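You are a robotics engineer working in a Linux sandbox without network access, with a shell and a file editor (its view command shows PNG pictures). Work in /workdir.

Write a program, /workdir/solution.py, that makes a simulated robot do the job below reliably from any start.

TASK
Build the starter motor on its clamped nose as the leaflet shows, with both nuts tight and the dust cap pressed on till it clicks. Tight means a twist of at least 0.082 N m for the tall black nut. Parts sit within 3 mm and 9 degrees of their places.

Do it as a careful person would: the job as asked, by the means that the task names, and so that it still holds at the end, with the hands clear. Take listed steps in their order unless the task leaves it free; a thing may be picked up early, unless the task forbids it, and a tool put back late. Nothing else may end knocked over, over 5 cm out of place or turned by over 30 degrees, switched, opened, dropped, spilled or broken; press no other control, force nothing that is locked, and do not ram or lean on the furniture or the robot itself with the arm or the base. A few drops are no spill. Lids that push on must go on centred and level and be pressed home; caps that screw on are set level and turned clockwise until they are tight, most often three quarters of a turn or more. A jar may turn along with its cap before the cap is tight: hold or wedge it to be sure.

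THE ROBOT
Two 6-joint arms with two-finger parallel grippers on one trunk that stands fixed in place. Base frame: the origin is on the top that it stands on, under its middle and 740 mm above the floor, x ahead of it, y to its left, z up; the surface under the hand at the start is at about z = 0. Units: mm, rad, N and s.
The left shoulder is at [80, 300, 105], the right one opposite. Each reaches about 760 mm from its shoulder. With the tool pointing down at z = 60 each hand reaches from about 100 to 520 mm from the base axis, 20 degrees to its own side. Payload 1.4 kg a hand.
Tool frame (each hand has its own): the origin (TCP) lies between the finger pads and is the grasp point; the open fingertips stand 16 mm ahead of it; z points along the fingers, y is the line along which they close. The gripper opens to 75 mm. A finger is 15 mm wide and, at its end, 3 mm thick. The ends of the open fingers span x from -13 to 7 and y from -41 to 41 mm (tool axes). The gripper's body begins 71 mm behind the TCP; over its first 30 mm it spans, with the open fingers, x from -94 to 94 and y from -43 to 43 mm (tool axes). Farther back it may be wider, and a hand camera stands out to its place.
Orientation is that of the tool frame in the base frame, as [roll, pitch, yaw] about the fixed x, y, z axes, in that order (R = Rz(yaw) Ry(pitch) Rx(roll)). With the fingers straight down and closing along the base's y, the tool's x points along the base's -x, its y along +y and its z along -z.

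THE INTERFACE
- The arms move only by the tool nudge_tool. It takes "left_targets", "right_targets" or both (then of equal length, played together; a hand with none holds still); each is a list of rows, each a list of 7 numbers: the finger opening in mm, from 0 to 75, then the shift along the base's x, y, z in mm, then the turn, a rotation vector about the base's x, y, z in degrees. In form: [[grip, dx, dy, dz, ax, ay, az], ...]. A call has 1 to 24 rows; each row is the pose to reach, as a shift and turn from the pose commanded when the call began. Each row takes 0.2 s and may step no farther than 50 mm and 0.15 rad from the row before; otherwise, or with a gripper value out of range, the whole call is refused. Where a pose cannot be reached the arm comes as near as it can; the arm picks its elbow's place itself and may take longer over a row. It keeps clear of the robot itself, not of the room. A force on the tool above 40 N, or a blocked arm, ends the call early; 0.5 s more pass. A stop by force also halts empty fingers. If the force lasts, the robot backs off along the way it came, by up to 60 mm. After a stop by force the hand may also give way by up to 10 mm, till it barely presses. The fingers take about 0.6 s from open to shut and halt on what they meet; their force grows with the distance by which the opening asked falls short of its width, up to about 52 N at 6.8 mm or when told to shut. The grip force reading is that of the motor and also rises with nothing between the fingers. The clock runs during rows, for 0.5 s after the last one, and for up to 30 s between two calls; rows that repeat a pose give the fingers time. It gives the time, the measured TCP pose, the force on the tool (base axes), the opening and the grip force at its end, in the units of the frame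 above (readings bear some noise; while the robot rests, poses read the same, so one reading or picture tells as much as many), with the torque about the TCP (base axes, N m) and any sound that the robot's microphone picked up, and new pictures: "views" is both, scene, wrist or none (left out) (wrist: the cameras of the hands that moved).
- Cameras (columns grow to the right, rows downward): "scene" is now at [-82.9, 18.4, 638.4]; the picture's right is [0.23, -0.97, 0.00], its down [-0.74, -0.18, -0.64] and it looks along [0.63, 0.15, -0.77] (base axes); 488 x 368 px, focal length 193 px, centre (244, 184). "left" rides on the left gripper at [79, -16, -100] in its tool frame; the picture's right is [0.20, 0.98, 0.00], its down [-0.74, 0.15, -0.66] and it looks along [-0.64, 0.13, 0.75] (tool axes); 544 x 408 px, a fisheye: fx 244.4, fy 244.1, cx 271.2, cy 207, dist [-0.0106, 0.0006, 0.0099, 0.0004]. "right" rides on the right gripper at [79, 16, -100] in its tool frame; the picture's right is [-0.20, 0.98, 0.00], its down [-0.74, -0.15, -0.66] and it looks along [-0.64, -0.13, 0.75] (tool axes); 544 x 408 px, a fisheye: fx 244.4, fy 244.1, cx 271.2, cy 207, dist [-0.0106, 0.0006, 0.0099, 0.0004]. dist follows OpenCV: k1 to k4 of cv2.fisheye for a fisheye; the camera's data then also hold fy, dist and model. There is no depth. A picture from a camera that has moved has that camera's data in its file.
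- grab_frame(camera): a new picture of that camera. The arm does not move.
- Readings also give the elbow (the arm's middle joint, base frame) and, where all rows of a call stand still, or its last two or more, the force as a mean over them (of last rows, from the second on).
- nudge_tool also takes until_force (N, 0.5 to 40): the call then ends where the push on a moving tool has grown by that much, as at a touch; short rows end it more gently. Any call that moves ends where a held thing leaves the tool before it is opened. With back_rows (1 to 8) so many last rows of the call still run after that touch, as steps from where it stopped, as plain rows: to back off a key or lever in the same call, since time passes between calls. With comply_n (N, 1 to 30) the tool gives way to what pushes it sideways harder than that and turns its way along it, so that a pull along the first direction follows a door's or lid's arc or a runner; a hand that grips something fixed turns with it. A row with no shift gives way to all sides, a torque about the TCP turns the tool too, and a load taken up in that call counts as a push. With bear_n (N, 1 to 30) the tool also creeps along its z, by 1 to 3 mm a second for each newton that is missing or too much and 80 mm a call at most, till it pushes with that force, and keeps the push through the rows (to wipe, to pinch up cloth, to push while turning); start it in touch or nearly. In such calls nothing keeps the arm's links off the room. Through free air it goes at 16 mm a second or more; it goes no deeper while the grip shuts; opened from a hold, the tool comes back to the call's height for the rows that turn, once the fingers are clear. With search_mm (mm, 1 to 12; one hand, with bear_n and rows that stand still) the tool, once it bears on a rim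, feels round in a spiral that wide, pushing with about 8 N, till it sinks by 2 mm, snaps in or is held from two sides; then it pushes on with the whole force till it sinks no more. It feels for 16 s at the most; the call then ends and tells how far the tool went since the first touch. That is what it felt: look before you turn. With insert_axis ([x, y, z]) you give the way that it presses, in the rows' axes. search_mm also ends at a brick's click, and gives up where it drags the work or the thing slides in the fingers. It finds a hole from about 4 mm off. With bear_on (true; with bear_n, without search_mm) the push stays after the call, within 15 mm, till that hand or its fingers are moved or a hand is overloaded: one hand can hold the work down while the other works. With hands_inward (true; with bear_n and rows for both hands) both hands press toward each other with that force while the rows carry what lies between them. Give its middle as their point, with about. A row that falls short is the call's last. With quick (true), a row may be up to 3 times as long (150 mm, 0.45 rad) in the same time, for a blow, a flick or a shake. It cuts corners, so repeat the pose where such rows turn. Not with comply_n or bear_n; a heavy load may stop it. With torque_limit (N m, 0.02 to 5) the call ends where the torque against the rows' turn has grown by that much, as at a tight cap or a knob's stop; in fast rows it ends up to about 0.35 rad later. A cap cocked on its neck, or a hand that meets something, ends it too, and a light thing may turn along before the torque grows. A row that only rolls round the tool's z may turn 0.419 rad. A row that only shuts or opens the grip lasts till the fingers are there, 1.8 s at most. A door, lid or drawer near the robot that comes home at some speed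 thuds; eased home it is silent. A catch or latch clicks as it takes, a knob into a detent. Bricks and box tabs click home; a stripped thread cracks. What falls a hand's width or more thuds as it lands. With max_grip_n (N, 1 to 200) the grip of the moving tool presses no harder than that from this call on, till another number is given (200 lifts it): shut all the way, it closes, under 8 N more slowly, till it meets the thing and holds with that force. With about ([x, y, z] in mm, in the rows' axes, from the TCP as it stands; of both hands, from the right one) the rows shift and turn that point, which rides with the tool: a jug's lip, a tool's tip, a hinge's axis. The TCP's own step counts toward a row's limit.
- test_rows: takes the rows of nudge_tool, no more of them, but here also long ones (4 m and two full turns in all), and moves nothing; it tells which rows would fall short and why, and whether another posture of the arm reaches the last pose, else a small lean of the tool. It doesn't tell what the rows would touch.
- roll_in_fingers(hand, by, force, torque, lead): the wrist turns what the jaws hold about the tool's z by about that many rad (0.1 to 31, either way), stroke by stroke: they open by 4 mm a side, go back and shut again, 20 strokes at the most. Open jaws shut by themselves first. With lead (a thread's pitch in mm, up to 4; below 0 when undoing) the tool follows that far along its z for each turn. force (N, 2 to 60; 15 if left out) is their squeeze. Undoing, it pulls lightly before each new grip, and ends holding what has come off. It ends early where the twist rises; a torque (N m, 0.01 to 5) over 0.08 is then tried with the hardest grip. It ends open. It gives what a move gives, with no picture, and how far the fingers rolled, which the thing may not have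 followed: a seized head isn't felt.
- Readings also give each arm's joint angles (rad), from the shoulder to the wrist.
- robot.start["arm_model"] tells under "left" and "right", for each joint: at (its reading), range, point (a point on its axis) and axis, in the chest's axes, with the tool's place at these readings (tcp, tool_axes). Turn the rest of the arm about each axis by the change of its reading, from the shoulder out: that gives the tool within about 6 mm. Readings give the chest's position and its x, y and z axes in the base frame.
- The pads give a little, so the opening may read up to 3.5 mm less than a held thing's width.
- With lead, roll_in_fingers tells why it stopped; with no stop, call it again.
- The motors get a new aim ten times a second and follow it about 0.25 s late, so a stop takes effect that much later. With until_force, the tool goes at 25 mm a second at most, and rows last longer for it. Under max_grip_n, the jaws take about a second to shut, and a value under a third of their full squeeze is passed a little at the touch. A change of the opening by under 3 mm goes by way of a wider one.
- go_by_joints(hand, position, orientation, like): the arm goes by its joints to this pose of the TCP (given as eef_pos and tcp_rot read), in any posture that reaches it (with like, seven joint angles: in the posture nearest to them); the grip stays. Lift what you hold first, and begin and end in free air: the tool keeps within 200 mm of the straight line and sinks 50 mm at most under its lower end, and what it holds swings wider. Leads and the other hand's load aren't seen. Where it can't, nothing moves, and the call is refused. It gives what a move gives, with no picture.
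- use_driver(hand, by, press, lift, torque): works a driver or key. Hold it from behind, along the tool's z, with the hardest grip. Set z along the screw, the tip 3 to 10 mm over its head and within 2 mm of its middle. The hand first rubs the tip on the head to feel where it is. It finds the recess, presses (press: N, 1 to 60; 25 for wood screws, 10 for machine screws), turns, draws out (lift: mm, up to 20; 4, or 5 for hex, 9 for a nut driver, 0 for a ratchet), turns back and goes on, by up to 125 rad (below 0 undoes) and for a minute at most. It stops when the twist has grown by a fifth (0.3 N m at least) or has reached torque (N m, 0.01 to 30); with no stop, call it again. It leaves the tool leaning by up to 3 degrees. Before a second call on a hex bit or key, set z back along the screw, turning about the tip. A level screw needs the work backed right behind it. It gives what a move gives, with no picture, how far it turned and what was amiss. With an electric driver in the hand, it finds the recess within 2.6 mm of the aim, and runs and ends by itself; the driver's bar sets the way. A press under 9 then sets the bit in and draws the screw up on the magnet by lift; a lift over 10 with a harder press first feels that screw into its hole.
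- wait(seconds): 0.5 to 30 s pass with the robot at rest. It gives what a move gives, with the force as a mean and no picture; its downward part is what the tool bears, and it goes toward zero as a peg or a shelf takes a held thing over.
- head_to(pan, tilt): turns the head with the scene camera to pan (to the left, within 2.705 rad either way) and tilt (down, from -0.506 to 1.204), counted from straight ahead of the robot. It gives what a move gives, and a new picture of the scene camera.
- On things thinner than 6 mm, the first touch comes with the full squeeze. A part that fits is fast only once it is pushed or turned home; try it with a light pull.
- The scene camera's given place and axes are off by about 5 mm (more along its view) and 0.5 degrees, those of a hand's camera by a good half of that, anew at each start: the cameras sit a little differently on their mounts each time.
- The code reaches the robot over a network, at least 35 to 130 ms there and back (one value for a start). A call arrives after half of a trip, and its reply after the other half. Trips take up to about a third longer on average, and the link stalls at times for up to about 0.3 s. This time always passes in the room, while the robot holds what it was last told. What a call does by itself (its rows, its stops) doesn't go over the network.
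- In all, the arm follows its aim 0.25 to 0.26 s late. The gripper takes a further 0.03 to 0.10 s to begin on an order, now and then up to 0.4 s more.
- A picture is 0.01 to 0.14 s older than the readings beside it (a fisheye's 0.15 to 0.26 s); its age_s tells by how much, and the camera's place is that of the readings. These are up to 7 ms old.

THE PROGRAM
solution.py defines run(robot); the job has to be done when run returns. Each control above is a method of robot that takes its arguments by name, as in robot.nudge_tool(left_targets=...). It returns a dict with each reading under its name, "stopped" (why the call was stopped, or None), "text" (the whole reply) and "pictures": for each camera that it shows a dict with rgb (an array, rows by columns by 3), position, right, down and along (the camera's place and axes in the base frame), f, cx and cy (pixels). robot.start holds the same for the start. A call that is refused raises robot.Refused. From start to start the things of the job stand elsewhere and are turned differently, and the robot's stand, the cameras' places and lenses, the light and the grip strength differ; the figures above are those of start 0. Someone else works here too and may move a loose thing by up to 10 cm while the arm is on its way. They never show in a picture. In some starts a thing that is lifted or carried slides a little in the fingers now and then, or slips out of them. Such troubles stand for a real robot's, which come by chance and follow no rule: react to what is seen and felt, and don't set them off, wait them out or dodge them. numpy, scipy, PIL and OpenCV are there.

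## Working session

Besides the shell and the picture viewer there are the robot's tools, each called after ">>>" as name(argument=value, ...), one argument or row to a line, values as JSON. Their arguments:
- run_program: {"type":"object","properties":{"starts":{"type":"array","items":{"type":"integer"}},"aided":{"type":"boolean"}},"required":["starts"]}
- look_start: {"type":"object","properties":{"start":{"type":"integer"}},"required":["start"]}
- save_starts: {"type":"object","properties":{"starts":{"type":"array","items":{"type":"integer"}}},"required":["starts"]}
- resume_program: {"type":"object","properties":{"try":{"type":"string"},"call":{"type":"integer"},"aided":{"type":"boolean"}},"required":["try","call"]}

Start 0 reads:
t: 0.0
left_eef_pos: [397.0, 297.2, 134.2]
left_tcp_rot: [-3.136, -0.004, -3.138]
left_wrist_force: [-1.1, -0.8, -0.1]
left_wrist_torque: [0.01, 0.04, 0.0]
left_finger_gap: 74.9
left_grasp_force: 0.2
left_joint angles: [0.005, 0.435, 0.0, 1.257, 1.454, 1.566, 0.009]
left_elbow: [191.2, 298.8, 344.0]
right_eef_pos: [397.4, -297.5, 131.7]
right_tcp_rot: [3.138, -0.002, 3.136]
right_wrist_force: [-0.5, 0.2, -0.1]
right_wrist_torque: [-0.01, -0.03, -0.02]
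right_finger_gap: 74.9
right_grasp_force: 0.0
right_joint angles: [0.003, 0.435, 0.0, 1.267, 1.442, 1.567, 0.01]
right_elbow: [191.1, -299.0, 343.8]
chest position: [0.1, -0.0, 105.0]
chest axes: [[1.0, 0.0, 0.0], [0.0, 1.0, 0.0], [0.0, 0.0, 1.0]]
head pan, tilt: [0.234, 0.873]
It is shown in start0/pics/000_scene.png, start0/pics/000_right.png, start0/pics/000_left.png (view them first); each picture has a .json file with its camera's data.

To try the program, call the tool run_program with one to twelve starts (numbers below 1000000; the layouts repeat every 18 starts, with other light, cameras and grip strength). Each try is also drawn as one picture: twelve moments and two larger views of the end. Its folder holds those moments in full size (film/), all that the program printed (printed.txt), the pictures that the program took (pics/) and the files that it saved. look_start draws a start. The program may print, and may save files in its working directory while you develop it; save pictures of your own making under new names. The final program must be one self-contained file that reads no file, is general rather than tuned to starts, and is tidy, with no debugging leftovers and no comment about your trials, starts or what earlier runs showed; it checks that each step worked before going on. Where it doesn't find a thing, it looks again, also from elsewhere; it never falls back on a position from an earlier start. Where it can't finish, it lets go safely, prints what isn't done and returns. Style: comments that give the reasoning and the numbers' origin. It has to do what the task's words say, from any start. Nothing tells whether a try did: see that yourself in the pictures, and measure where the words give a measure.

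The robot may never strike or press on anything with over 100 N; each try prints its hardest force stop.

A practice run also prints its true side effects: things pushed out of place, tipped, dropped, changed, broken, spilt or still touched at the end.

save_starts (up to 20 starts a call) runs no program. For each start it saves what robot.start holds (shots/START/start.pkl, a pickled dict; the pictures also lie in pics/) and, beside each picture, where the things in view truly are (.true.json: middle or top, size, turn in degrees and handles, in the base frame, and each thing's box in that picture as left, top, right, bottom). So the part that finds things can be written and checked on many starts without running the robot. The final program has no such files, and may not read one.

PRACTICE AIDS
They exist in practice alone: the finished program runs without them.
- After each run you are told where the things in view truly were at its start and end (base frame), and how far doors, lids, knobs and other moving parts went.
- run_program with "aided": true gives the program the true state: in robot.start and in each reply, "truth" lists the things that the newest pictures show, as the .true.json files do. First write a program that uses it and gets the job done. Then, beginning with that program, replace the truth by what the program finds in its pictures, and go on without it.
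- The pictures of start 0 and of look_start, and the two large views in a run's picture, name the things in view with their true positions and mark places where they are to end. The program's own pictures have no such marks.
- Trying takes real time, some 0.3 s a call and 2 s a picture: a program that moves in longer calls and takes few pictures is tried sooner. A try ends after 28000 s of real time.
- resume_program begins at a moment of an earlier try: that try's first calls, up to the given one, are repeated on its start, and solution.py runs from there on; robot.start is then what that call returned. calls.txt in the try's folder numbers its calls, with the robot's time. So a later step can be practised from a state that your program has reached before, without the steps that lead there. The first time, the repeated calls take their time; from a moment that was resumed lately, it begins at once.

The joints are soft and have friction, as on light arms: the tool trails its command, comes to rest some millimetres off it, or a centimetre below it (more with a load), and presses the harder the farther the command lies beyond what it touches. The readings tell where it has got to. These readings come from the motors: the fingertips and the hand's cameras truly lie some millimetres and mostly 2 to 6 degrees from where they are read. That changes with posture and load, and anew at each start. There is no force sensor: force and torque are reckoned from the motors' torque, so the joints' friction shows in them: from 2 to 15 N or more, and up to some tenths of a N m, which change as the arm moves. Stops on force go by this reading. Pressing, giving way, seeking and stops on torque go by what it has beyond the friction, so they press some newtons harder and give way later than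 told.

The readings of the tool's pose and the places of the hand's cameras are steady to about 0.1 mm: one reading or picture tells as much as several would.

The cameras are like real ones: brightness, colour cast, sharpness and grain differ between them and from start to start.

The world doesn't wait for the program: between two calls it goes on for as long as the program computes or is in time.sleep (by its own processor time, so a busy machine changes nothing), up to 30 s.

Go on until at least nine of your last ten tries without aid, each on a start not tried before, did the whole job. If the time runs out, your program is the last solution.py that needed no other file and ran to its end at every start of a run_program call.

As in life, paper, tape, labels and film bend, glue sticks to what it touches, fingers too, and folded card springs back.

```bash
cd /workdir && ls -laR . | head -50 && cat start0/pics/*.json; nproc; free -g; python3 -c "import cv2, scipy, numpy; print(cv2.__version__, scipy.__version__, numpy.__version__)"; pip list 2>/dev/null
```

```text
.:
total 16
drwxr-xr-x  4 agent agent 4096 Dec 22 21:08 .
drwxr-xr-x 22 root  root  4096 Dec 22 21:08 ..
drwxr-xr-x  2 agent agent 4096 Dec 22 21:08 pics
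drwxr-xr-x  3 agent agent 4096 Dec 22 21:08 start0

./pics:
total 8
drwxr-xr-x 2 agent agent 4096 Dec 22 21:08 .
drwxr-xr-x 4 agent agent 4096 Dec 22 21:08 ..

./start0:
total 12
drwxr-xr-x 3 agent agent 4096 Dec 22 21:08 .
drwxr-xr-x 4 agent agent 4096 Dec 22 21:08 ..
drwxr-xr-x 2 agent agent 4096 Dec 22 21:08 pics

./start0/pics:
total 984
drwxr-xr-x 2 agent agent   4096 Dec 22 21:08 .
drwxr-xr-x 3 agent agent   4096 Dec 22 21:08 ..
-rw-r--r-- 1 agent agent    270 Jan  1  1970 000_left.json
-rw-r--r-- 1 agent agent 340722 Jan  1  1970 000_left.png
-rw-r--r-- 1 agent agent    271 Jan  1  1970 000_right.json
-rw-r--r-- 1 agent agent 336225 Jan  1  1970 000_right.png
-rw-r--r-- 1 agent agent    193 Jan  1  1970 000_scene.json
-rw-r--r-- 1 agent agent 301351 Jan  1  1970 000_scene.png
{"position": [318.2, 281.5, 234.4], "right": [-0.2068, 0.9784, -0.005], "down": [0.7399, 0.1596, 0.6534], "along": [0.6401, 0.1315, -0.757], "f": 244.4, "cx": 271.2, "cy": 207.0, "fy": 244.1, "dist": [-0.0106, 0.0006, 0.0099, 0.0004], "model": "fisheye", "age_s": 0.203}{"position": [320.1, -280.6, 232.1], "right": [0.2085, 0.978, 0.0031], "down": [0.7386, -0.1595, 0.655], "along": [0.6411, -0.1343, -0.7556], "f": 244.4, "cx": 271.2, "cy": 207.0, "fy": 244.1, "dist": [-0.0106, 0.0006, 0.0099, 0.0004], "model": "fisheye", "age_s": 0.184}{"position": [-82.9, 18.4, 638.4], "right": [0.2319, -0.9727, 0.0], "down": [-0.7447, -0.1776, -0.6433], "along": [0.6258, 0.1492, -0.7656], "f": 192.9, "cx": 244.0, "cy": 184.0, "age_s": 0.08}2
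               total        used        free      shared  buff/cache   available
Mem:               3           0           3           0           0           3
Swap:              0           0           0
4.12.0 1.16.1 2.3.5
```

View /workdir/start0/pics/000_scene.png

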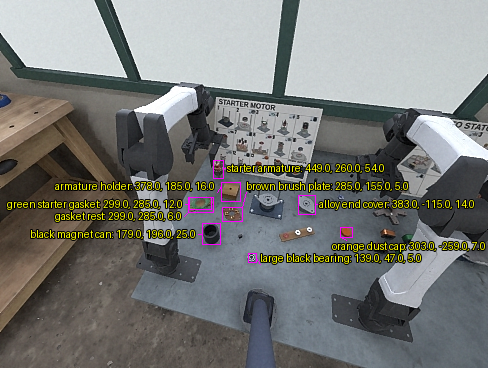

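View /workdir/start0/pics/000_right.png

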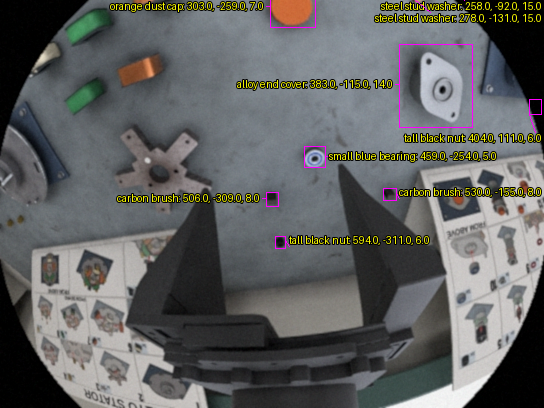

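View /workdir/start0/pics/000_left.png

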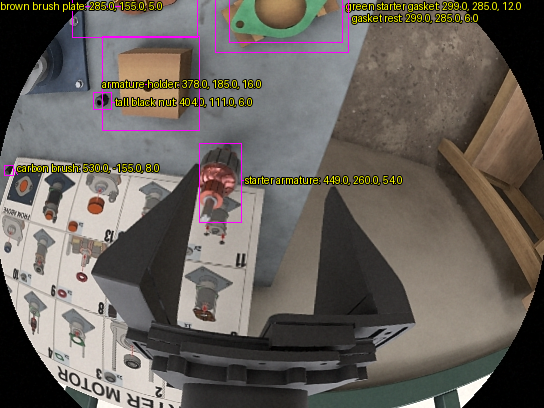

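>>> save_starts(
  starts=[0,1,2,3,4,5,6,7,8,9,10,11,12,13,14,15,16,17],
)

```text
shots/0: start.pkl, pics/000_scene.true.json, pics/000_right.true.json, pics/000_left.true.json
shots/1: start.pkl, pics/000_scene.true.json, pics/000_right.true.json, pics/000_left.true.json
shots/2: start.pkl, pics/000_scene.true.json, pics/000_right.true.json, pics/000_left.true.json
shots/3: start.pkl, pics/000_scene.true.json, pics/000_right.true.json, pics/000_left.true.json
shots/4: start.pkl, pics/000_scene.true.json, pics/000_right.true.json, pics/000_left.true.json
shots/5: start.pkl, pics/000_scene.true.json, pics/000_right.true.json, pics/000_left.true.json
shots/6: start.pkl, pics/000_scene.true.json, pics/000_right.true.json, pics/000_left.true.json
shots/7: start.pkl, pics/000_scene.true.json, pics/000_right.true.json, pics/000_left.true.json
shots/8: start.pkl, pics/000_scene.true.json, pics/000_right.true.json, pics/000_left.true.json
shots/9: start.pkl, pics/000_scene.true.json, pics/000_right.true.json, pics/000_left.true.json
shots/10: start.pkl, pics/000_scene.true.json, pics/000_right.true.json, pics/000_left.true.json
shots/11: start.pkl, pics/000_scene.true.json, pics/000_right.true.json, pics/000_left.true.json
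shots/12: start.pkl, pics/000_scene.true.json, pics/000_right.true.json, pics/000_left.true.json
shots/13: start.pkl, pics/000_scene.true.json, pics/000_right.true.json, pics/000_left.true.json
shots/14: start.pkl, pics/000_scene.true.json, pics/000_right.true.json, pics/000_left.true.json
shots/15: start.pkl, pics/000_scene.true.json, pics/000_right.true.json, pics/000_left.true.json
shots/16: start.pkl, pics/000_scene.true.json, pics/000_right.true.json, pics/000_left.true.json
shots/17: start.pkl, pics/000_scene.true.json, pics/000_right.true.json, pics/000_left.true.json
```

```bash
cd /workdir && python3 -c "
import json,glob
for s in range(18):
    print('--- start',s)
    seen={}
    for c in ['scene','left','right']:
        for t in json.load(open(f'shots/{s}/pics/000_{c}.true.json'))['things']:
            seen[(t['name'],tuple(t['centre']))]=t
    print('; '.join(f\"{k[0]} {[int(x) for x in t['centre']]} y{int(t['yaw'])}\"+(f\" tilt{t['tilt']}\" if t['tilt'] else '') for k,t in sorted(seen.items())))
sz={}
for s in range(18):
    for t in json.load(open(f'shots/{s}/pics/000_scene.true.json'))['things']:
        sz.setdefault(t['name'],set()).add(tuple(t['size']))
print(sz)
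"; python3 -c "help('modules')" 2>/dev/null | head -90; lscpu | head -30
```

```text
--- start 0
alloy end cover [383, -115, 14] y37; armature holder [378, 185, 16] y-90; black magnet can [179, 196, 25] y-141; brown brush plate [285, 155, 5] y-111; carbon brush [506, -309, 8] y-94; carbon brush [530, -155, 8] y-92; gasket rest [299, 285, 6] y-53; green starter gasket [299, 285, 12] y-53; large black bearing [139, 47, 5] y107; orange dust cap [303, -259, 7] y-56; small blue bearing [459, -254, 5] y140; starter armature [449, 260, 54] y-116; steel stud washer [258, -92, 15] y-62; steel stud washer [278, -131, 15] y-62; tall black nut [404, 111, 6] y-113; tall black nut [594, -311, 6] y-128
--- start 1
alloy end cover [372, -124, 14] y-67; black magnet can [416, 293, 25] y-90; brown brush plate [159, 124, 5] y100; carbon brush [13, -154, 8] y-126; carbon brush [364, 123, 8] y154; carbon brush [366, -242, 8] y-29; green starter gasket [171, 252, 12] y-88; large black bearing [125, -66, 5] y-37; orange dust cap [94, -141, 7] y137; red thrust washer [274, -111, 15] y-104; small blue bearing [366, -284, 5] y37; starter armature [347, 213, 54] y93; steel stud washer [253, -196, 15] y-104; steel stud washer [263, -153, 15] y-104; tall black nut [337, 33, 6] y157; tall black nut [528, -243, 6] y148
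--- start 2
alloy end cover [240, 78, 14] y-83; armature holder [378, 285, 16] y-90; black magnet can [167, 180, 25] y177; brown brush plate [471, 285, 5] y95; carbon brush [322, 290, 8] y-176; carbon brush [345, -117, 8] y-34; carbon brush [352, 26, 8] y58; five-pole core [435, -326, 6] y-76; green starter gasket [257, 391, 12] y-106; large black bearing [449, 161, 5] y49; orange dust cap [469, -112, 7] y109; small blue bearing [489, 45, 5] y124; starter armature [275, 264, 54] y-108; steel stud washer [278, -53, 15] y-113; tall black nut [307, -226, 6] y122; tall black nut [389, -188, 6] y-75
--- start 3
alloy end cover [135, -51, 14] y-51; black magnet can [194, 184, 25] y105; brown brush plate [396, 288, 5] y-164; carbon brush [281, -162, 8] y57; carbon brush [297, 110, 8] y111; carbon brush [340, -281, 8] y-113; green starter gasket [220, 289, 12] y-110; large black bearing [492, -8, 5] y-117; orange dust cap [227, -158, 7] y-86; red thrust washer [394, -89, 15] y-123; small blue bearing [487, -92, 5] y79; starter armature [282, -57, 54] y-28; steel stud washer [347, -164, 15] y-123; steel stud washer [370, -127, 15] y-123; tall black nut [500, 127, 6] y24; tall black nut [550, -218, 6] y106
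--- start 4
alloy end cover [446, -108, 14] y-40; armature holder [378, 185, 16] y-90; black magnet can [489, 309, 25] y-81; brown brush plate [158, 117, 5] y145; carbon brush [369, -83, 8] y-79; carbon brush [434, -33, 8] y-160; gasket rest [336, 291, 6] y-94; green starter gasket [336, 291, 12] y-94; large black bearing [254, -119, 5] y-170; orange dust cap [433, -238, 7] y-92; red thrust washer [314, -141, 15] y-84; small blue bearing [105, -67, 5] y179; starter armature [314, -55, 54] y-120; steel stud washer [318, -185, 15] y-84; steel stud washer [323, -229, 15] y-84; tall black nut [308, 116, 6] y90
--- start 5
alloy end cover [435, -174, 14] y151; armature holder [378, 185, 16] y-90; black magnet can [478, -51, 25] y-175; brown brush plate [145, 0, 5] y-52; carbon brush [403, -94, 8] y-135; copper lighting coil [323, -395, 15] y177; green starter gasket [246, 288, 12] y-93; large black bearing [368, 293, 5] y115; orange dust cap [170, -186, 7] y171; red thrust washer [253, -100, 15] y-75; small blue bearing [464, 55, 5] y-95; starter armature [314, -25, 60] y-164; steel stud washer [265, -143, 15] y-75; steel stud washer [276, -185, 15] y-75; tall black nut [437, 130, 6] y51; tall black nut [472, -272, 6] y-59
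--- start 6
alloy end cover [433, -144, 14] y-150; black magnet can [508, 319, 25] y-65; brown brush plate [107, 148, 5] y35; carbon brush [319, -270, 8] y104; carbon brush [360, 110, 8] y8; carbon brush [415, -239, 8] y141; carbon brush [492, 74, 8] y64; green starter gasket [310, 299, 12] y-89; large black bearing [433, -30, 5] y128; red thrust washer [281, -102, 15] y-117; small blue bearing [498, -315, 5] y-30; starter armature [265, 22, 54] y137; steel stud washer [240, -180, 15] y-117; steel stud washer [260, -141, 15] y-117; tall black nut [326, 120, 6] y128; tall black nut [431, 97, 6] y149
--- start 7
alloy end cover [424, -121, 14] y-88; black magnet can [444, 292, 25] y-163; brown brush plate [478, 191, 5] y-79; carbon brush [264, 102, 8] y81; carbon brush [410, 13, 8] y166; carbon brush [420, -195, 8] y133; carbon brush [596, -242, 8] y106; green starter gasket [248, 273, 12] y-89; large black bearing [240, 158, 5] y-173; orange dust cap [495, -26, 7] y169; red thrust washer [258, -144, 15] y-85; starter armature [480, 83, 54] y150; steel stud washer [262, -188, 15] y-85; steel stud washer [266, -231, 15] y-85; tall black nut [447, 4, 6] y148; tall black nut [478, -78, 6] y-31
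--- start 8
alloy end cover [125, 163, 14] y65; black magnet can [108, 535, 25] y50; brown brush plate [198, 383, 5] y-41; carbon brush [274, 383, 8] y159; carbon brush [464, 309, 8] y2; carbon brush [499, 41, 8] y136; green starter gasket [268, 558, 12] y-90; large black bearing [200, 485, 5] y-14; orange dust cap [322, 193, 7] y112; red thrust washer [352, 127, 15] y-94; small blue bearing [420, 89, 5] y54; starter armature [431, 170, 54] y-50; steel stud washer [347, 39, 15] y-94; steel stud washer [350, 83, 15] y-94; tall black nut [285, 480, 6] y51; tall black nut [452, 21, 6] y138
--- start 9
alloy end cover [149, 24, 14] y-128; black magnet can [555, 316, 25] y161; brown brush plate [495, -6, 5] y-114; carbon brush [256, -74, 8] y139; carbon brush [305, -190, 8] y153; carbon brush [373, -101, 8] y40; carbon brush [501, -183, 8] y-16; green starter gasket [158, 158, 12] y-103; large black bearing [255, 177, 5] y150; red thrust washer [412, -155, 15] y-87; small blue bearing [498, -270, 5] y142; starter armature [408, 39, 19] y-49 tilt90; steel stud washer [414, -199, 15] y-87; steel stud washer [417, -243, 15] y-87; tall black nut [303, -116, 6] y-72; tall black nut [307, -255, 6] y69
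--- start 10
alloy end cover [207, -205, 14] y17; armature holder [378, 185, 16] y-90; black magnet can [397, 298, 25] y99; brown brush plate [250, -98, 5] y0; carbon brush [318, -324, 8] y61; carbon brush [504, -259, 8] y-44; copper lighting coil [323, -395, 15] y177; green starter gasket [191, 176, 12] y-122; large black bearing [492, 152, 5] y-83; orange dust cap [464, 25, 7] y-58; red thrust washer [426, -78, 15] y-98; small blue bearing [496, -153, 5] y-172; starter armature [306, 81, 60] y157; steel stud washer [413, -165, 15] y-98; steel stud washer [419, -122, 15] y-98; tall black nut [290, -215, 6] y7
--- start 11
alloy end cover [198, -147, 14] y-24; black magnet can [461, 163, 25] y106; brown brush plate [252, 124, 5] y-177; carbon brush [238, -308, 8] y-79; carbon brush [350, 268, 8] y21; carbon brush [471, -218, 8] y47; green starter gasket [281, 284, 12] y-69; large black bearing [139, 169, 5] y48; orange dust cap [366, -315, 7] y-91; red thrust washer [324, -108, 15] y-93; small blue bearing [392, -183, 5] y87; starter armature [186, -13, 54] y102; steel stud washer [319, -196, 15] y-93; steel stud washer [322, -152, 15] y-93; tall black nut [407, -228, 6] y-32; tall black nut [612, -248, 6] y-166
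--- start 12
alloy end cover [470, 136, 14] y-34; black magnet can [435, 392, 25] y75; brown brush plate [167, 280, 5] y102; carbon brush [398, -153, 8] y174; carbon brush [436, -26, 8] y-136; carbon brush [460, -110, 8] y143; carbon brush [497, 13, 8] y-23; green starter gasket [279, 355, 12] y-98; large black bearing [190, 186, 5] y159; red thrust washer [376, 17, 15] y-118; small blue bearing [309, -214, 5] y54; starter armature [261, 215, 54] y158; steel stud washer [335, -61, 15] y-118; steel stud washer [355, -22, 15] y-118; tall black nut [249, 145, 6] y133; tall black nut [481, -48, 6] y-32
--- start 13
alloy end cover [436, -103, 14] y-76; armature holder [378, 185, 16] y-90; black magnet can [531, 361, 25] y134; brown brush plate [457, 17, 5] y96; carbon brush [292, -55, 8] y-151; carbon brush [313, 137, 8] y-163; carbon brush [332, -120, 8] y-149; carbon brush [384, -311, 8] y-55; copper lighting coil [323, -395, 15] y177; five-pole core [435, -426, 6] y-76; green starter gasket [272, 253, 12] y-111; large black bearing [249, 48, 5] y40; orange dust cap [397, -193, 7] y122; small blue bearing [175, -324, 5] y112; starter armature [402, 305, 54] y18; tall black nut [334, -233, 6] y92
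--- start 14
alloy end cover [422, -114, 14] y-174; black magnet can [414, 260, 25] y-164; brown brush plate [506, 347, 5] y91; carbon brush [345, -48, 8] y-117; carbon brush [359, 166, 8] y20; carbon brush [415, -185, 8] y-178; five-pole core [385, -376, 6] y-76; green starter gasket [181, 295, 12] y-97; large black bearing [425, 105, 5] y134; orange dust cap [496, -256, 7] y-164; red thrust washer [300, -76, 15] y-97; small blue bearing [184, -5, 5] y-7; starter armature [384, 13, 54] y1; steel stud washer [289, -163, 15] y-97; steel stud washer [294, -119, 15] y-97; tall black nut [380, -179, 6] y-172
--- start 15
alloy end cover [199, 56, 14] y-140; black magnet can [267, 174, 25] y-74; brown brush plate [451, 279, 5] y-98; carbon brush [325, -238, 8] y119; carbon brush [380, -170, 8] y154; carbon brush [442, 162, 8] y132; carbon brush [479, 36, 8] y98; green starter gasket [298, 288, 12] y-60; large black bearing [334, -78, 5] y-129; orange dust cap [382, -249, 7] y-154; small blue bearing [495, -286, 5] y25; starter armature [378, 89, 60] y-118; steel stud washer [257, -149, 15] y-68; steel stud washer [273, -189, 15] y-68; tall black nut [346, -199, 6] y-117; tall black nut [425, -180, 6] y27
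--- start 16
alloy end cover [496, -257, 14] y-144; armature holder [378, 185, 16] y-90; black magnet can [268, 136, 25] y-82; brown brush plate [372, 303, 5] y-25; carbon brush [359, -187, 8] y-175; carbon brush [483, -17, 8] y9; copper lighting coil [263, -360, 15] y174; copper lighting coil [323, -395, 15] y177; five-pole core [435, -426, 6] y-76; gasket rest [262, 256, 6] y-98; green starter gasket [262, 256, 12] y-98; large black bearing [330, -96, 5] y-161; orange dust cap [318, -151, 7] y-77; small blue bearing [432, -47, 5] y110; starter armature [484, 198, 54] y131; tall black nut [377, 120, 6] y-15
--- start 17
alloy end cover [196, 98, 14] y-167; black magnet can [130, 207, 25] y25; brown brush plate [427, 153, 5] y87; carbon brush [305, 120, 8] y-154; carbon brush [384, -29, 8] y69; carbon brush [432, 46, 8] y-129; carbon brush [451, -68, 8] y-105; green starter gasket [286, 299, 12] y-84; large black bearing [140, -30, 5] y125; orange dust cap [279, -242, 7] y-68; red thrust washer [353, -163, 15] y-77; small blue bearing [195, -240, 5] y53; starter armature [336, -28, 60] y-48; steel stud washer [362, -205, 15] y-77; steel stud washer [372, -248, 15] y-77; tall black nut [251, -102, 6] y57
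{'large black bearing': {(26.0, 26.0, 10.0)}, 'green starter gasket': {(87.0, 56.0, 2.0)}, 'starter armature': {(37.0, 37.0, 107.0)}, 'black magnet can': {(54.0, 54.0, 50.0)}, 'brown brush plate': {(87.0, 57.0, 9.0)}, 'carbon brush': {(12.0, 8.0, 15.0)}, 'alloy end cover': {(90.0, 57.0, 27.0)}, 'small blue bearing': {(22.0, 22.0, 9.0)}, 'steel stud washer': {(17.0, 16.0, 2.0)}, 'tall black nut': {(12.0, 14.0, 11.0)}, 'orange dust cap': {(33.0, 33.0, 14.0)}, 'armature holder': {(60.0, 60.0, 32.0)}, 'gasket rest': {(92.0, 40.0, 11.0)}, 'red thrust washer': {(18.0, 17.0, 2.0)}, 'five-pole core': {(123.0, 117.0, 12.0)}, 'copper lighting coil': {(19.0, 38.0, 30.0)}}

Please wait a moment while I gather a list of all available modules...

OpenGL              _stat               fcntl               readline
PIL                 _statistics         filecmp             reprlib
__future__          _string             fileinput           resource
__hello__           _strptime           fnmatch             rlcompleter
__phello__          _struct             fractions           robot_link
_abc                _suggestions        fsspec              runpy
_aix_support        _symtable           ftplib              sched
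_android_support    _sysconfig          functools           scipy
_apple_support      _sysconfigdata__linux_x86_64-linux-gnu gc                  secrets
_ast                _testbuffer         genericpath         select
_asyncio            _testcapi           getopt              selectors
_bisect             _testclinic         getpass             shelve
_blake2             _testclinic_limited gettext             shlex
_bz2                _testexternalinspection glfw                shutil
_codecs             _testimportmultiple glob                signal
_codecs_cn          _testinternalcapi   graphlib            site
_codecs_hk          _testlimitedcapi    grp                 smtplib
_codecs_iso2022     _testmultiphase     gzip                socket
_codecs_jp          _testsinglephase    hashlib             socketserver
_codecs_kr          _thread             heapq               sqlite3
_codecs_tw          _threading_local    hmac                sre_compile
_collections        _tokenize           html                sre_constants
_collections_abc    _tracemalloc        http                sre_parse
_colorize           _typing             idlelib             ssl
_compat_pickle      _uuid               imaplib             stat
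_compression        _warnings           importlib           statistics
_contextvars        _weakref            importlib_resources string
_csv                _weakrefset         inspect             stringprep
_ctypes             _xxtestfuzz         io                  struct
_ctypes_test        _zoneinfo           ipaddress           subprocess
_curses             abc                 itertools           symtable
_curses_panel       absl                json                sys
_datetime           antigravity         keyword             sysconfig
_dbm                argparse            linecache           syslog
_decimal            array               locale              tabnanny
_elementtree        ast                 logging             tarfile
_functools          asyncio             lzma                tempfile
_gdbm               atexit              mailbox             termios
_hashlib            base64              marshal             test
_heapq              bdb                 math                textwrap
_imp                binascii            mimetypes           this
_interpchannels     bisect              mmap                threading
_interpqueues       builtins            modulefinder        time
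_interpreters       bz2                 mujoco              timeit
_io                 cProfile            multiprocessing     tkinter
_ios_support        calendar            netrc               token
_json               cmath               ntpath              tokenize
_locale             cmd                 nturl2path          tomllib
_lsprof             code                numbers             trace
_lzma               codecs              numpy               traceback
_markupbase         codeop              opcode              tracemalloc
_md5                collections         operator            tty
_multibytecodec     colorsys            optparse            turtle
_multiprocessing    compileall          os                  turtledemo
_opcode             concurrent          pathlib             types
_opcode_metadata    configparser        pdb                 typing
_operator           contextlib          pickle              typing_extensions
_osx_support        contextvars         pickletools         unicodedata
_pickle             copy                pkgutil             unittest
_posixshmem         copyreg             platform            urllib
_posixsubprocess    csv                 plistlib            uuid
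_py_abc             ctypes              poplib              venv
_pydatetime         curses              posix               warnings
_pydecimal          cv2                 posixpath           wave
_pyio               dataclasses         pprint              weakref
_pylong             datetime            profile             webbrowser
_pyrepl             dbm                 pstats              wsgiref
_queue              decimal             pty                 xml
_random             difflib             pwd                 xmlrpc
_sha1               dis                 py_compile          xxlimited
_sha2               doctest             pyclbr              xxlimited_35
_sha3               email               pydoc               xxsubtype
_signal             encodings           pydoc_data          zipapp
_sitebuiltins       ensurepip           pyexpat             zipfile
_socket             enum                queue               zipimport
_sqlite3            errno               quopri              zipp
_sre                etils               random              zlib
_ssl                faulthandler        re                  zoneinfo

Enter any module name to get more help.  Or, type "modules spam" to search
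for modules whose name or summary contain the string "spam".
bash: lscpu: command not found
```

```bash
cd /workdir && mkdir -p tmp && python3 -c "
import cv2,numpy as np
ims=[cv2.resize(cv2.imread(f'shots/{s}/pics/000_scene.png')[70:300,90:440],None,fx=2.2,fy=2.2,interpolation=cv2.INTER_CUBIC) for s in range(6)]
cv2.imwrite('tmp/a.png',np.vstack([np.hstack(ims[i:i+2]) for i in (0,2,4)]))
"
```

```text
(no output)
```

View /workdir/tmp/a.png

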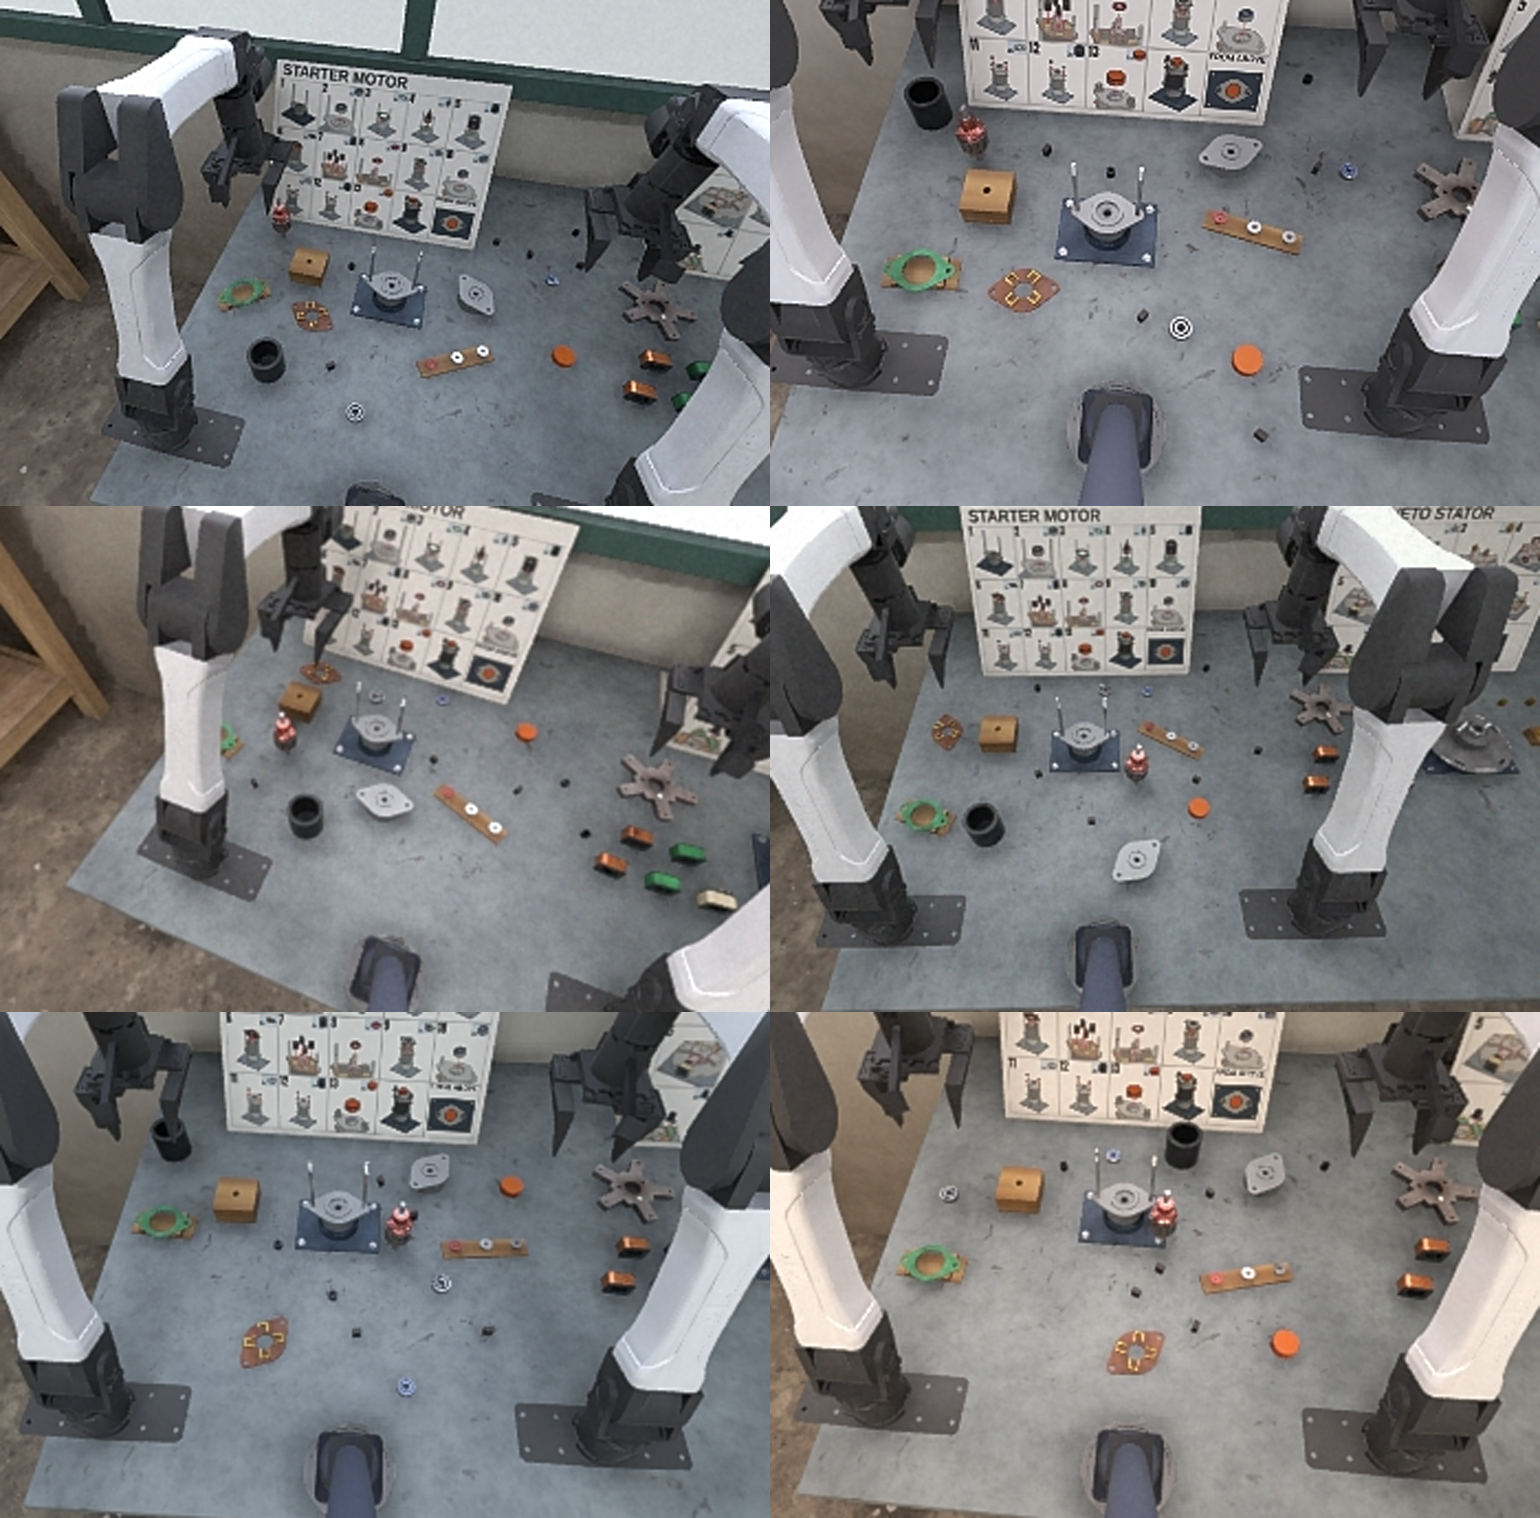

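```bash
cd /workdir && cat > solution.py <<'EOF'
import numpy as np, time, pickle
from scipy.spatial.transform import Rotation as Ro

class Arm:
    def __init__(s, robot, side):
        s.r=robot; s.side=side
        s.last=robot.start
        s.p=np.array(robot.start[side+'_eef_pos'],float)
        s.R=Ro.from_euler('xyz',robot.start[side+'_tcp_rot'])
        s.g=75
    def go(s,p=None,R=None,g=None,step=30,**kw):
        p=s.p if p is None else np.array(p,float); R=s.R if R is None else R
        if g is not None: s.g=g
        d=p-s.p; rv=(R*s.R.inv()).as_rotvec()
        n=max(1,int(np.ceil(np.linalg.norm(d)/step)),int(np.ceil(np.linalg.norm(rv)/0.13)))
        rows=[[s.g,*(d*(i+1)/n),*np.degrees(rv*(i+1)/n)] for i in range(n)]
        rows=[[float(x) for x in r] for r in rows]
        s.last=s.r.nudge_tool(**{s.side+'_targets':rows},**kw)
        s.p=p; s.R=R
        return s.last
def down(yaw=0,pitch=0):
    return Ro.from_euler('z',yaw,degrees=True)*Ro.from_euler('y',-pitch,degrees=True)*Ro.from_matrix(np.diag([-1.,1,-1]))
def run(robot):
    L=Arm(robot,'left'); R=Arm(robot,'right')
    print([a for a in dir(robot) if not a.startswith('_')])
    print(robot.start.get('truth'))
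    t=time.time()
    r=L.go([397,297,220]); print(r['text'], time.time()-t); print(r.keys())
    for p,y,pt in [([450,150,200],-15,10),([500,170,170],-10,20),([500,70,170],-10,20),([500,-20,170],-10,20),([500,-20,90],-10,20),([500,70,90],-10,20),([500,140,90],-10,20)]:
        t=time.time()
        r=L.go(p,down(y,pt)); print(r['text'], time.time()-t)
        t=time.time()
        r=robot.grab_frame(camera='left'); print(r['text'], time.time()-t, r.keys())
    print(r.get('truth'))
    L.go([500,140,220])
EOF
```

```text
(no output)
```

>>> run_program(
  starts=[4],
  aided=true,
)

```text
start 4: the program ran to its end; ended at 12 s after 16 calls; force stops 0; side effects: none; picture: runs/002_start4/film.png
truly, at the start (base frame, mm): large black bearing middle [254.0, -119.0, 5.0], turned -170.0 degrees; green starter gasket middle [336.0, 291.0, 12.0], turned -94.0 degrees; starter armature middle [314.0, -55.0, 54.0], turned -120.0 degrees; black magnet can middle [489.0, 309.0, 25.0], turned -81.0 degrees; brown brush plate middle [158.0, 117.0, 5.0], turned 145.0 degrees; carbon brush middle [434.0, -33.0, 8.0], turned -160.0 degrees; carbon brush middle [369.0, -83.0, 8.0], turned -79.0 degrees; red thrust washer middle [314.0, -141.0, 15.0], turned -84.0 degrees; alloy end cover middle [446.0, -108.0, 14.0], turned -40.0 degrees; small blue bearing middle [105.0, -67.0, 5.0], turned 179.0 degrees; steel stud washer middle [318.0, -185.0, 15.0], turned -84.0 degrees; steel stud washer middle [323.0, -229.0, 15.0], turned -84.0 degrees; tall black nut middle [308.0, 116.0, 6.0], turned 90.0 degrees; orange dust cap middle [433.0, -238.0, 7.0], turned -92.0 degrees; gasket rest middle [336.0, 291.0, 6.0], turned -94.0 degrees; armature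 holder middle [378.0, 185.0, 16.0], turned -90.0 degrees
truly, at the end (base frame, mm): large black bearing middle [254.0, -119.0, 5.0], turned -170.0 degrees; green starter gasket middle [336.0, 291.0, 12.0], turned -94.0 degrees; starter armature middle [314.0, -55.0, 54.0], turned -120.0 degrees; black magnet can middle [489.0, 309.0, 25.0], turned -81.0 degrees; brown brush plate middle [158.0, 117.0, 5.0], turned 145.0 degrees; carbon brush middle [434.0, -33.0, 8.0], turned -160.0 degrees; carbon brush middle [369.0, -83.0, 8.0], turned -79.0 degrees; red thrust washer middle [314.0, -141.0, 15.0], turned -84.0 degrees; alloy end cover middle [446.0, -108.0, 14.0], turned -40.0 degrees; small blue bearing middle [105.0, -67.0, 5.0], turned 179.0 degrees; steel stud washer middle [318.0, -185.0, 15.0], turned -84.0 degrees; steel stud washer middle [323.0, -229.0, 15.0], turned -84.0 degrees; orange dust cap middle [433.0, -238.0, 7.0], turned -92.0 degrees; copper lighting coil middle [323.0, -395.0, 15.0], turned 177.0 degrees; five-pole core middle [435.0, -426.0, 6.0], turned -76.0 degrees; armature holder middle [378.0, 185.0, 16.0], turned -90.0 degrees
n: [0.1, 0.2, 105.1]
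chest axes: [[1.0, 0.0, 0.0], [0.0, 1.0, 0.0], [0.0, 0.0, 1.0]]
head pan, tilt: [0.054, 1.031] 1.1084506511688232
taken 1.0469446182250977 dict_keys(['stopped', 'text', 'taken', 'truth', 'pictures'])
[{'name': 'large black bearing', 'centre': [254.0, -119.0, 5.0], 'size': [26.0, 26.0, 10.0], 'yaw': -170.0, 'tilt': 0, 'foot_top_z': [0.0, 10.0]}, {'name': 'green starter gasket', 'centre': [336.0, 291.0, 12.0], 'size': [87.0, 56.0, 2.0], 'yaw': -94.0, 'tilt': 0, 'foot_top_z': [11.0, 13.0]}, {'name': 'starter armature', 'centre': [314.0, -55.0, 54.0], 'size': [37.0, 37.0, 107.0], 'yaw': -120.0, 'tilt': 0, 'foot_top_z': [0.0, 107.0]}, {'name': 'black magnet can', 'centre': [489.0, 309.0, 25.0], 'size': [54.0, 54.0, 50.0], 'yaw': -81.0, 'tilt': 0, 'foot_top_z': [0.0, 50.0]}, {'name': 'brown brush plate', 'centre': [158.0, 117.0, 5.0], 'size': [87.0, 57.0, 9.0], 'yaw': 145.0, 'tilt': 0, 'foot_top_z': [0.0, 9.0]}, {'name': 'carbon brush', 'centre': [434.0, -33.0, 8.0], 'size': [12.0, 8.0, 15.0], 'yaw': -160.0, 'tilt': 0, 'foot_top_z': [0.0, 15.0]}, {'name': 'carbon brush', 'centre': [369.0, -83.0, 8.0], 'size': [12.0, 8.0, 15.0], 'yaw': -79.0, 'tilt': 0, 'foot_top_z': [0.0, 15.0]}, {'name': 'red thrust washer', 'centre': [314.0, -141.0, 15.0], 'size': [18.0, 17.0, 2.0], 'yaw': -84.0, 'tilt': 0, 'foot_top_z': [14.0, 16.0]}, {'name': 'alloy end cover', 'centre': [446.0, -108.0, 14.0], 'size': [90.0, 57.0, 27.0], 'yaw': -40.0, 'tilt': 0, 'foot_top_z': [0.0, 27.0]}, {'name': 'small blue bearing', 'centre': [105.0, -67.0, 5.0], 'size': [22.0, 22.0, 9.0], 'yaw': 179.0, 'tilt': 0, 'foot_top_z': [0.0, 9.0]}, {'name': 'steel stud washer', 'centre': [318.0, -185.0, 15.0], 'size': [17.0, 16.0, 2.0], 'yaw': -84.0, 'tilt': 0, 'foot_top_z': [14.0, 16.0]}, {'name': 'steel stud washer', 'centre':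 [323.0, -229.0, 15.0], 'size': [17.0, 16.0, 2.0], 'yaw': -84.0, 'tilt': 0, 'foot_top_z': [14.0, 16.0]}, {'name': 'orange dust cap', 'centre': [433.0, -238.0, 7.0], 'size': [33.0, 33.0, 14.0], 'yaw': -92.0, 'tilt': 0, 'foot_top_z': [0.0, 14.0]}, {'name': 'armature holder', 'centre': [378.0, 185.0, 16.0], 'size': [60.0, 60.0, 32.0], 'yaw': -90.0, 'tilt': 0, 'foot_top_z': [0.0, 32.0]}, {'name': 'copper lighting coil', 'centre': [323.0, -395.0, 15.0], 'size': [19.0, 38.0, 30.0], 'yaw': 177.0, 'tilt': 0, 'foot_top_z': [0.0, 30.0]}, {'name': 'five-pole core', 'centre': [435.0, -426.0, 6.0], 'size': [123.0, 117.0, 12.0], 'yaw': -76.0, 'tilt': 0, 'foot_top_z': [0.0, 12.0]}]
```

```bash
cd /workdir && ls -R runs/002_start4; cat runs/002_start4/calls.txt | cut -c1-300; grep -v "^right\|^chest\|^head" runs/002_start4/printed.txt | cut -c1-600 | head -120
```

```text
runs/002_start4:
calls.txt
film
film.png
pics
printed.txt
solution.py

runs/002_start4/film:
00_0s.png
01_0s.png
02_6s.png
03_6s.png
04_6s.png
05_6s.png
06_11s.png
07_11s.png
08_11s.png
09_11s.png
10_12s.png
11_12s.png

runs/002_start4/pics:
000_left.json
000_left.png
000_right.json
000_right.png
000_scene.json
000_scene.png
003_left.json
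003_left.png
005_left.json
005_left.png
008_left.json
008_left.png
010_left.json
010_left.png
012_left.json
012_left.png
014_left.json
014_left.png
017_left.json
017_left.png
1 0.8 s nudge_tool
2 2.7 s nudge_tool
3 2.7 s grab_frame
4 4.1 s nudge_tool
5 4.2 s grab_frame
6 5.6 s nudge_tool
7 5.6 s grab_frame
8 6.6 s nudge_tool
9 6.7 s grab_frame
10 8.1 s nudge_tool
11 8.1 s grab_frame
12 9.3 s nudge_tool
13 9.4 s grab_frame
14 10.6 s nudge_tool
15 10.6 s grab_frame
16 12.2 s nudge_tool
['Refused', 'start']
[{'name': 'large black bearing', 'centre': [254.0, -119.0, 5.0], 'size': [26.0, 26.0, 10.0], 'yaw': -170.0, 'tilt': 0, 'foot_top_z': [0.0, 10.0]}, {'name': 'green starter gasket', 'centre': [336.0, 291.0, 12.0], 'size': [87.0, 56.0, 2.0], 'yaw': -94.0, 'tilt': 0, 'foot_top_z': [11.0, 13.0]}, {'name': 'starter armature', 'centre': [314.0, -55.0, 54.0], 'size': [37.0, 37.0, 107.0], 'yaw': -120.0, 'tilt': 0, 'foot_top_z': [0.0, 107.0]}, {'name': 'black magnet can', 'centre': [489.0, 309.0, 25.0], 'size': [54.0, 54.0, 50.0], 'yaw': -81.0, 'tilt': 0, 'foot_top_z': [0.0, 50.0]}, {'name': 'brown brus
t: 0.8
left_eef_pos: [397.8, 296.5, 155.3]
left_tcp_rot: [-3.136, 0.007, -3.14]
left_wrist_force: [-5.3, 0.3, -4.5]
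left_wrist_torque: [0.04, -0.05, -0.04]
left_finger_gap: 75.0
left_grasp_force: 0.1
left_joint angles: [0.007, 0.443, 0.0, 1.157, 1.532, 1.566, 0.009]
left_elbow: [193.1, 299.0, 342.9]
left hand out of reach, approached as far as the arm can: row 1 (row 1: joint 4 at its end (1 is at the shoulder); short by 7.0 mm and 0.0 rad)
left joints allow a turn about the tool's z of: [2.094, -2.094]
dict_keys(['stopped', 'text', 't', 'left_eef_pos', 'left_tcp_rot', 'left_wrist_force', 'left_wrist_torque', 'left_finger_gap', 'left_grasp_force', 'left_joint angles', 'left_elbow', 'left hand out of reach, approached as far as the arm can', 'right_eef_pos', 'right_tcp_rot', 'right_wrist_force', 'right_wrist_torque', 'right_finger_gap', 'right_grasp_force', 'right_joint angles', 'right_elbow', "left joints allow a turn about the tool's z of", 'chest position', 'chest axes', 'head pan, tilt', 'truth', 'pictures'])
t: 2.7
left_eef_pos: [447.6, 151.4, 134.2]
left_tcp_rot: [-3.138, 0.176, 2.878]
left_wrist_force: [3.8, -1.1, 2.9]
left_wrist_torque: [-0.02, 0.06, -0.02]
left_finger_gap: 75.0
left_grasp_force: 0.0
left_joint angles: [0.361, 0.606, 0.0, 0.979, 1.381, 1.585, 0.096]
left_elbow: [219.0, 239.9, 322.1]
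left joints allow a turn about the tool's z of: [2.269, -1.92]
taken 1.0342586040496826 dict_keys(['stopped', 'text', 'taken', 'truth', 'pictures'])
t: 4.1
left_eef_pos: [498.9, 169.6, 102.4]
left_tcp_rot: [-3.138, 0.342, 2.964]
left_wrist_force: [8.2, -2.0, 1.3]
left_wrist_torque: [0.03, 0.06, -0.01]
left_finger_gap: 75.0
left_grasp_force: 0.1
left_joint angles: [0.291, 0.593, 0.0, 1.14, 1.068, 1.606, 0.106]
left_elbow: [220.2, 252.0, 324.1]
left joints allow a turn about the tool's z of: [2.269, -1.92]
taken 0.9548237323760986 dict_keys(['stopped', 'text', 'taken', 'truth', 'pictures'])
t: 5.6
left_eef_pos: [499.8, 68.5, 103.9]
left_tcp_rot: [-3.134, 0.354, 2.962]
left_wrist_force: [-8.9, 5.3, -3.5]
left_wrist_torque: [-0.05, -0.03, -0.07]
left_finger_gap: 75.0
left_grasp_force: 0.0
left_joint angles: [0.492, 0.808, 0.0, 0.771, 1.222, 1.672, 0.293]
left_elbow: [245.9, 200.0, 286.9]
left joints allow a turn about the tool's z of: [2.443, -1.745]
taken 1.1944141387939453 dict_keys(['stopped', 'text', 'taken', 'truth', 'pictures'])
t: 6.6
left_eef_pos: [499.0, 27.6, 104.9]
left_tcp_rot: [-3.133, 0.358, 2.96]
left_wrist_force: [-3.0, 1.3, 0.0]
left_wrist_torque: [-0.03, 0.0, -0.07]
left_finger_gap: 75.0
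left_grasp_force: 0.1
left_joint angles: [0.565, 1.054, 0.0, 0.302, 1.45, 1.695, 0.361]
left_elbow: [270.9, 165.9, 234.9]
left hand out of reach, approached as far as the arm can: row 2 (row 2: the arm can't take that pose from this posture; short by 19.0 mm and 0.0 rad)
left joints allow a turn about the tool's z of: [0.175, -1.571]
taken 0.9704713821411133 dict_keys(['stopped', 'text', 'taken', 'truth', 'pictures'])
t: 8.1
left_eef_pos: [498.9, 28.2, 21.6]
left_tcp_rot: [-3.14, 0.346, 2.962]
left_wrist_force: [8.1, -6.1, -0.2]
left_wrist_torque: [-0.01, 0.06, -0.06]
left_finger_gap: 75.0
left_grasp_force: 0.1
left_joint angles: [0.565, 0.899, 0.0, 0.937, 0.984, 1.696, 0.363]
left_elbow: [251.1, 178.8, 269.0]
left joints allow a turn about the tool's z of: [2.443, -1.571]
taken 0.9634561538696289 dict_keys(['stopped', 'text', 'taken', 'truth', 'pictures'])
t: 9.3
left_eef_pos: [500.7, 119.6, 22.6]
left_tcp_rot: [3.138, 0.348, 2.97]
left_wrist_force: [6.7, -3.9, 0.2]
left_wrist_torque: [0.04, 0.03, 0.05]
left_finger_gap: 75.0
left_grasp_force: 0.1
left_joint angles: [0.396, 0.693, 0.0, 1.297, 0.815, 1.651, 0.213]
left_elbow: [234.0, 227.0, 308.1]
left joints allow a turn about the tool's z of: [2.269, -1.92]
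taken 0.9412496089935303 dict_keys(['stopped', 'text', 'taken', 'truth', 'pictures'])
t: 10.6
left_eef_pos: [500.0, 188.4, 21.8]
left_tcp_rot: [3.138, 0.346, 2.97]
left_wrist_force: [6.5, -1.4, 0.4]
left_wrist_torque: [0.06, 0.01, 0.05]
left_finger_gap: 75.0
left_grasp_force: 0.1
left_joint angles: [0.253, 0.6, 0.0, 1.452, 0.745, 1.602, 0.077]
left_elbow: [224.0, 258.0, 323.1]
left joints allow a turn about the tool's z of: [2.094, -1.92]
taken 1.0469446182250977 dict_keys(['stopped', 'text', 'taken', 'truth', 'pictures'])
[{'name': 'large black bearing', 'centre': [254.0, -119.0, 5.0], 'size': [26.0, 26.0, 10.0], 'yaw': -170.0, 'tilt': 0, 'foot_top_z': [0.0, 10.0]}, {'name': 'green starter gasket', 'centre': [336.0, 291.0, 12.0], 'size': [87.0, 56.0, 2.0], 'yaw': -94.0, 'tilt': 0, 'foot_top_z': [11.0, 13.0]}, {'name': 'starter armature', 'centre': [314.0, -55.0, 54.0], 'size': [37.0, 37.0, 107.0], 'yaw': -120.0, 'tilt': 0, 'foot_top_z': [0.0, 107.0]}, {'name': 'black magnet can', 'centre': [489.0, 309.0, 25.0], 'size': [54.0, 54.0, 50.0], 'yaw': -81.0, 'tilt': 0, 'foot_top_z': [0.0, 50.0]}, {'name': 'brown brus
```

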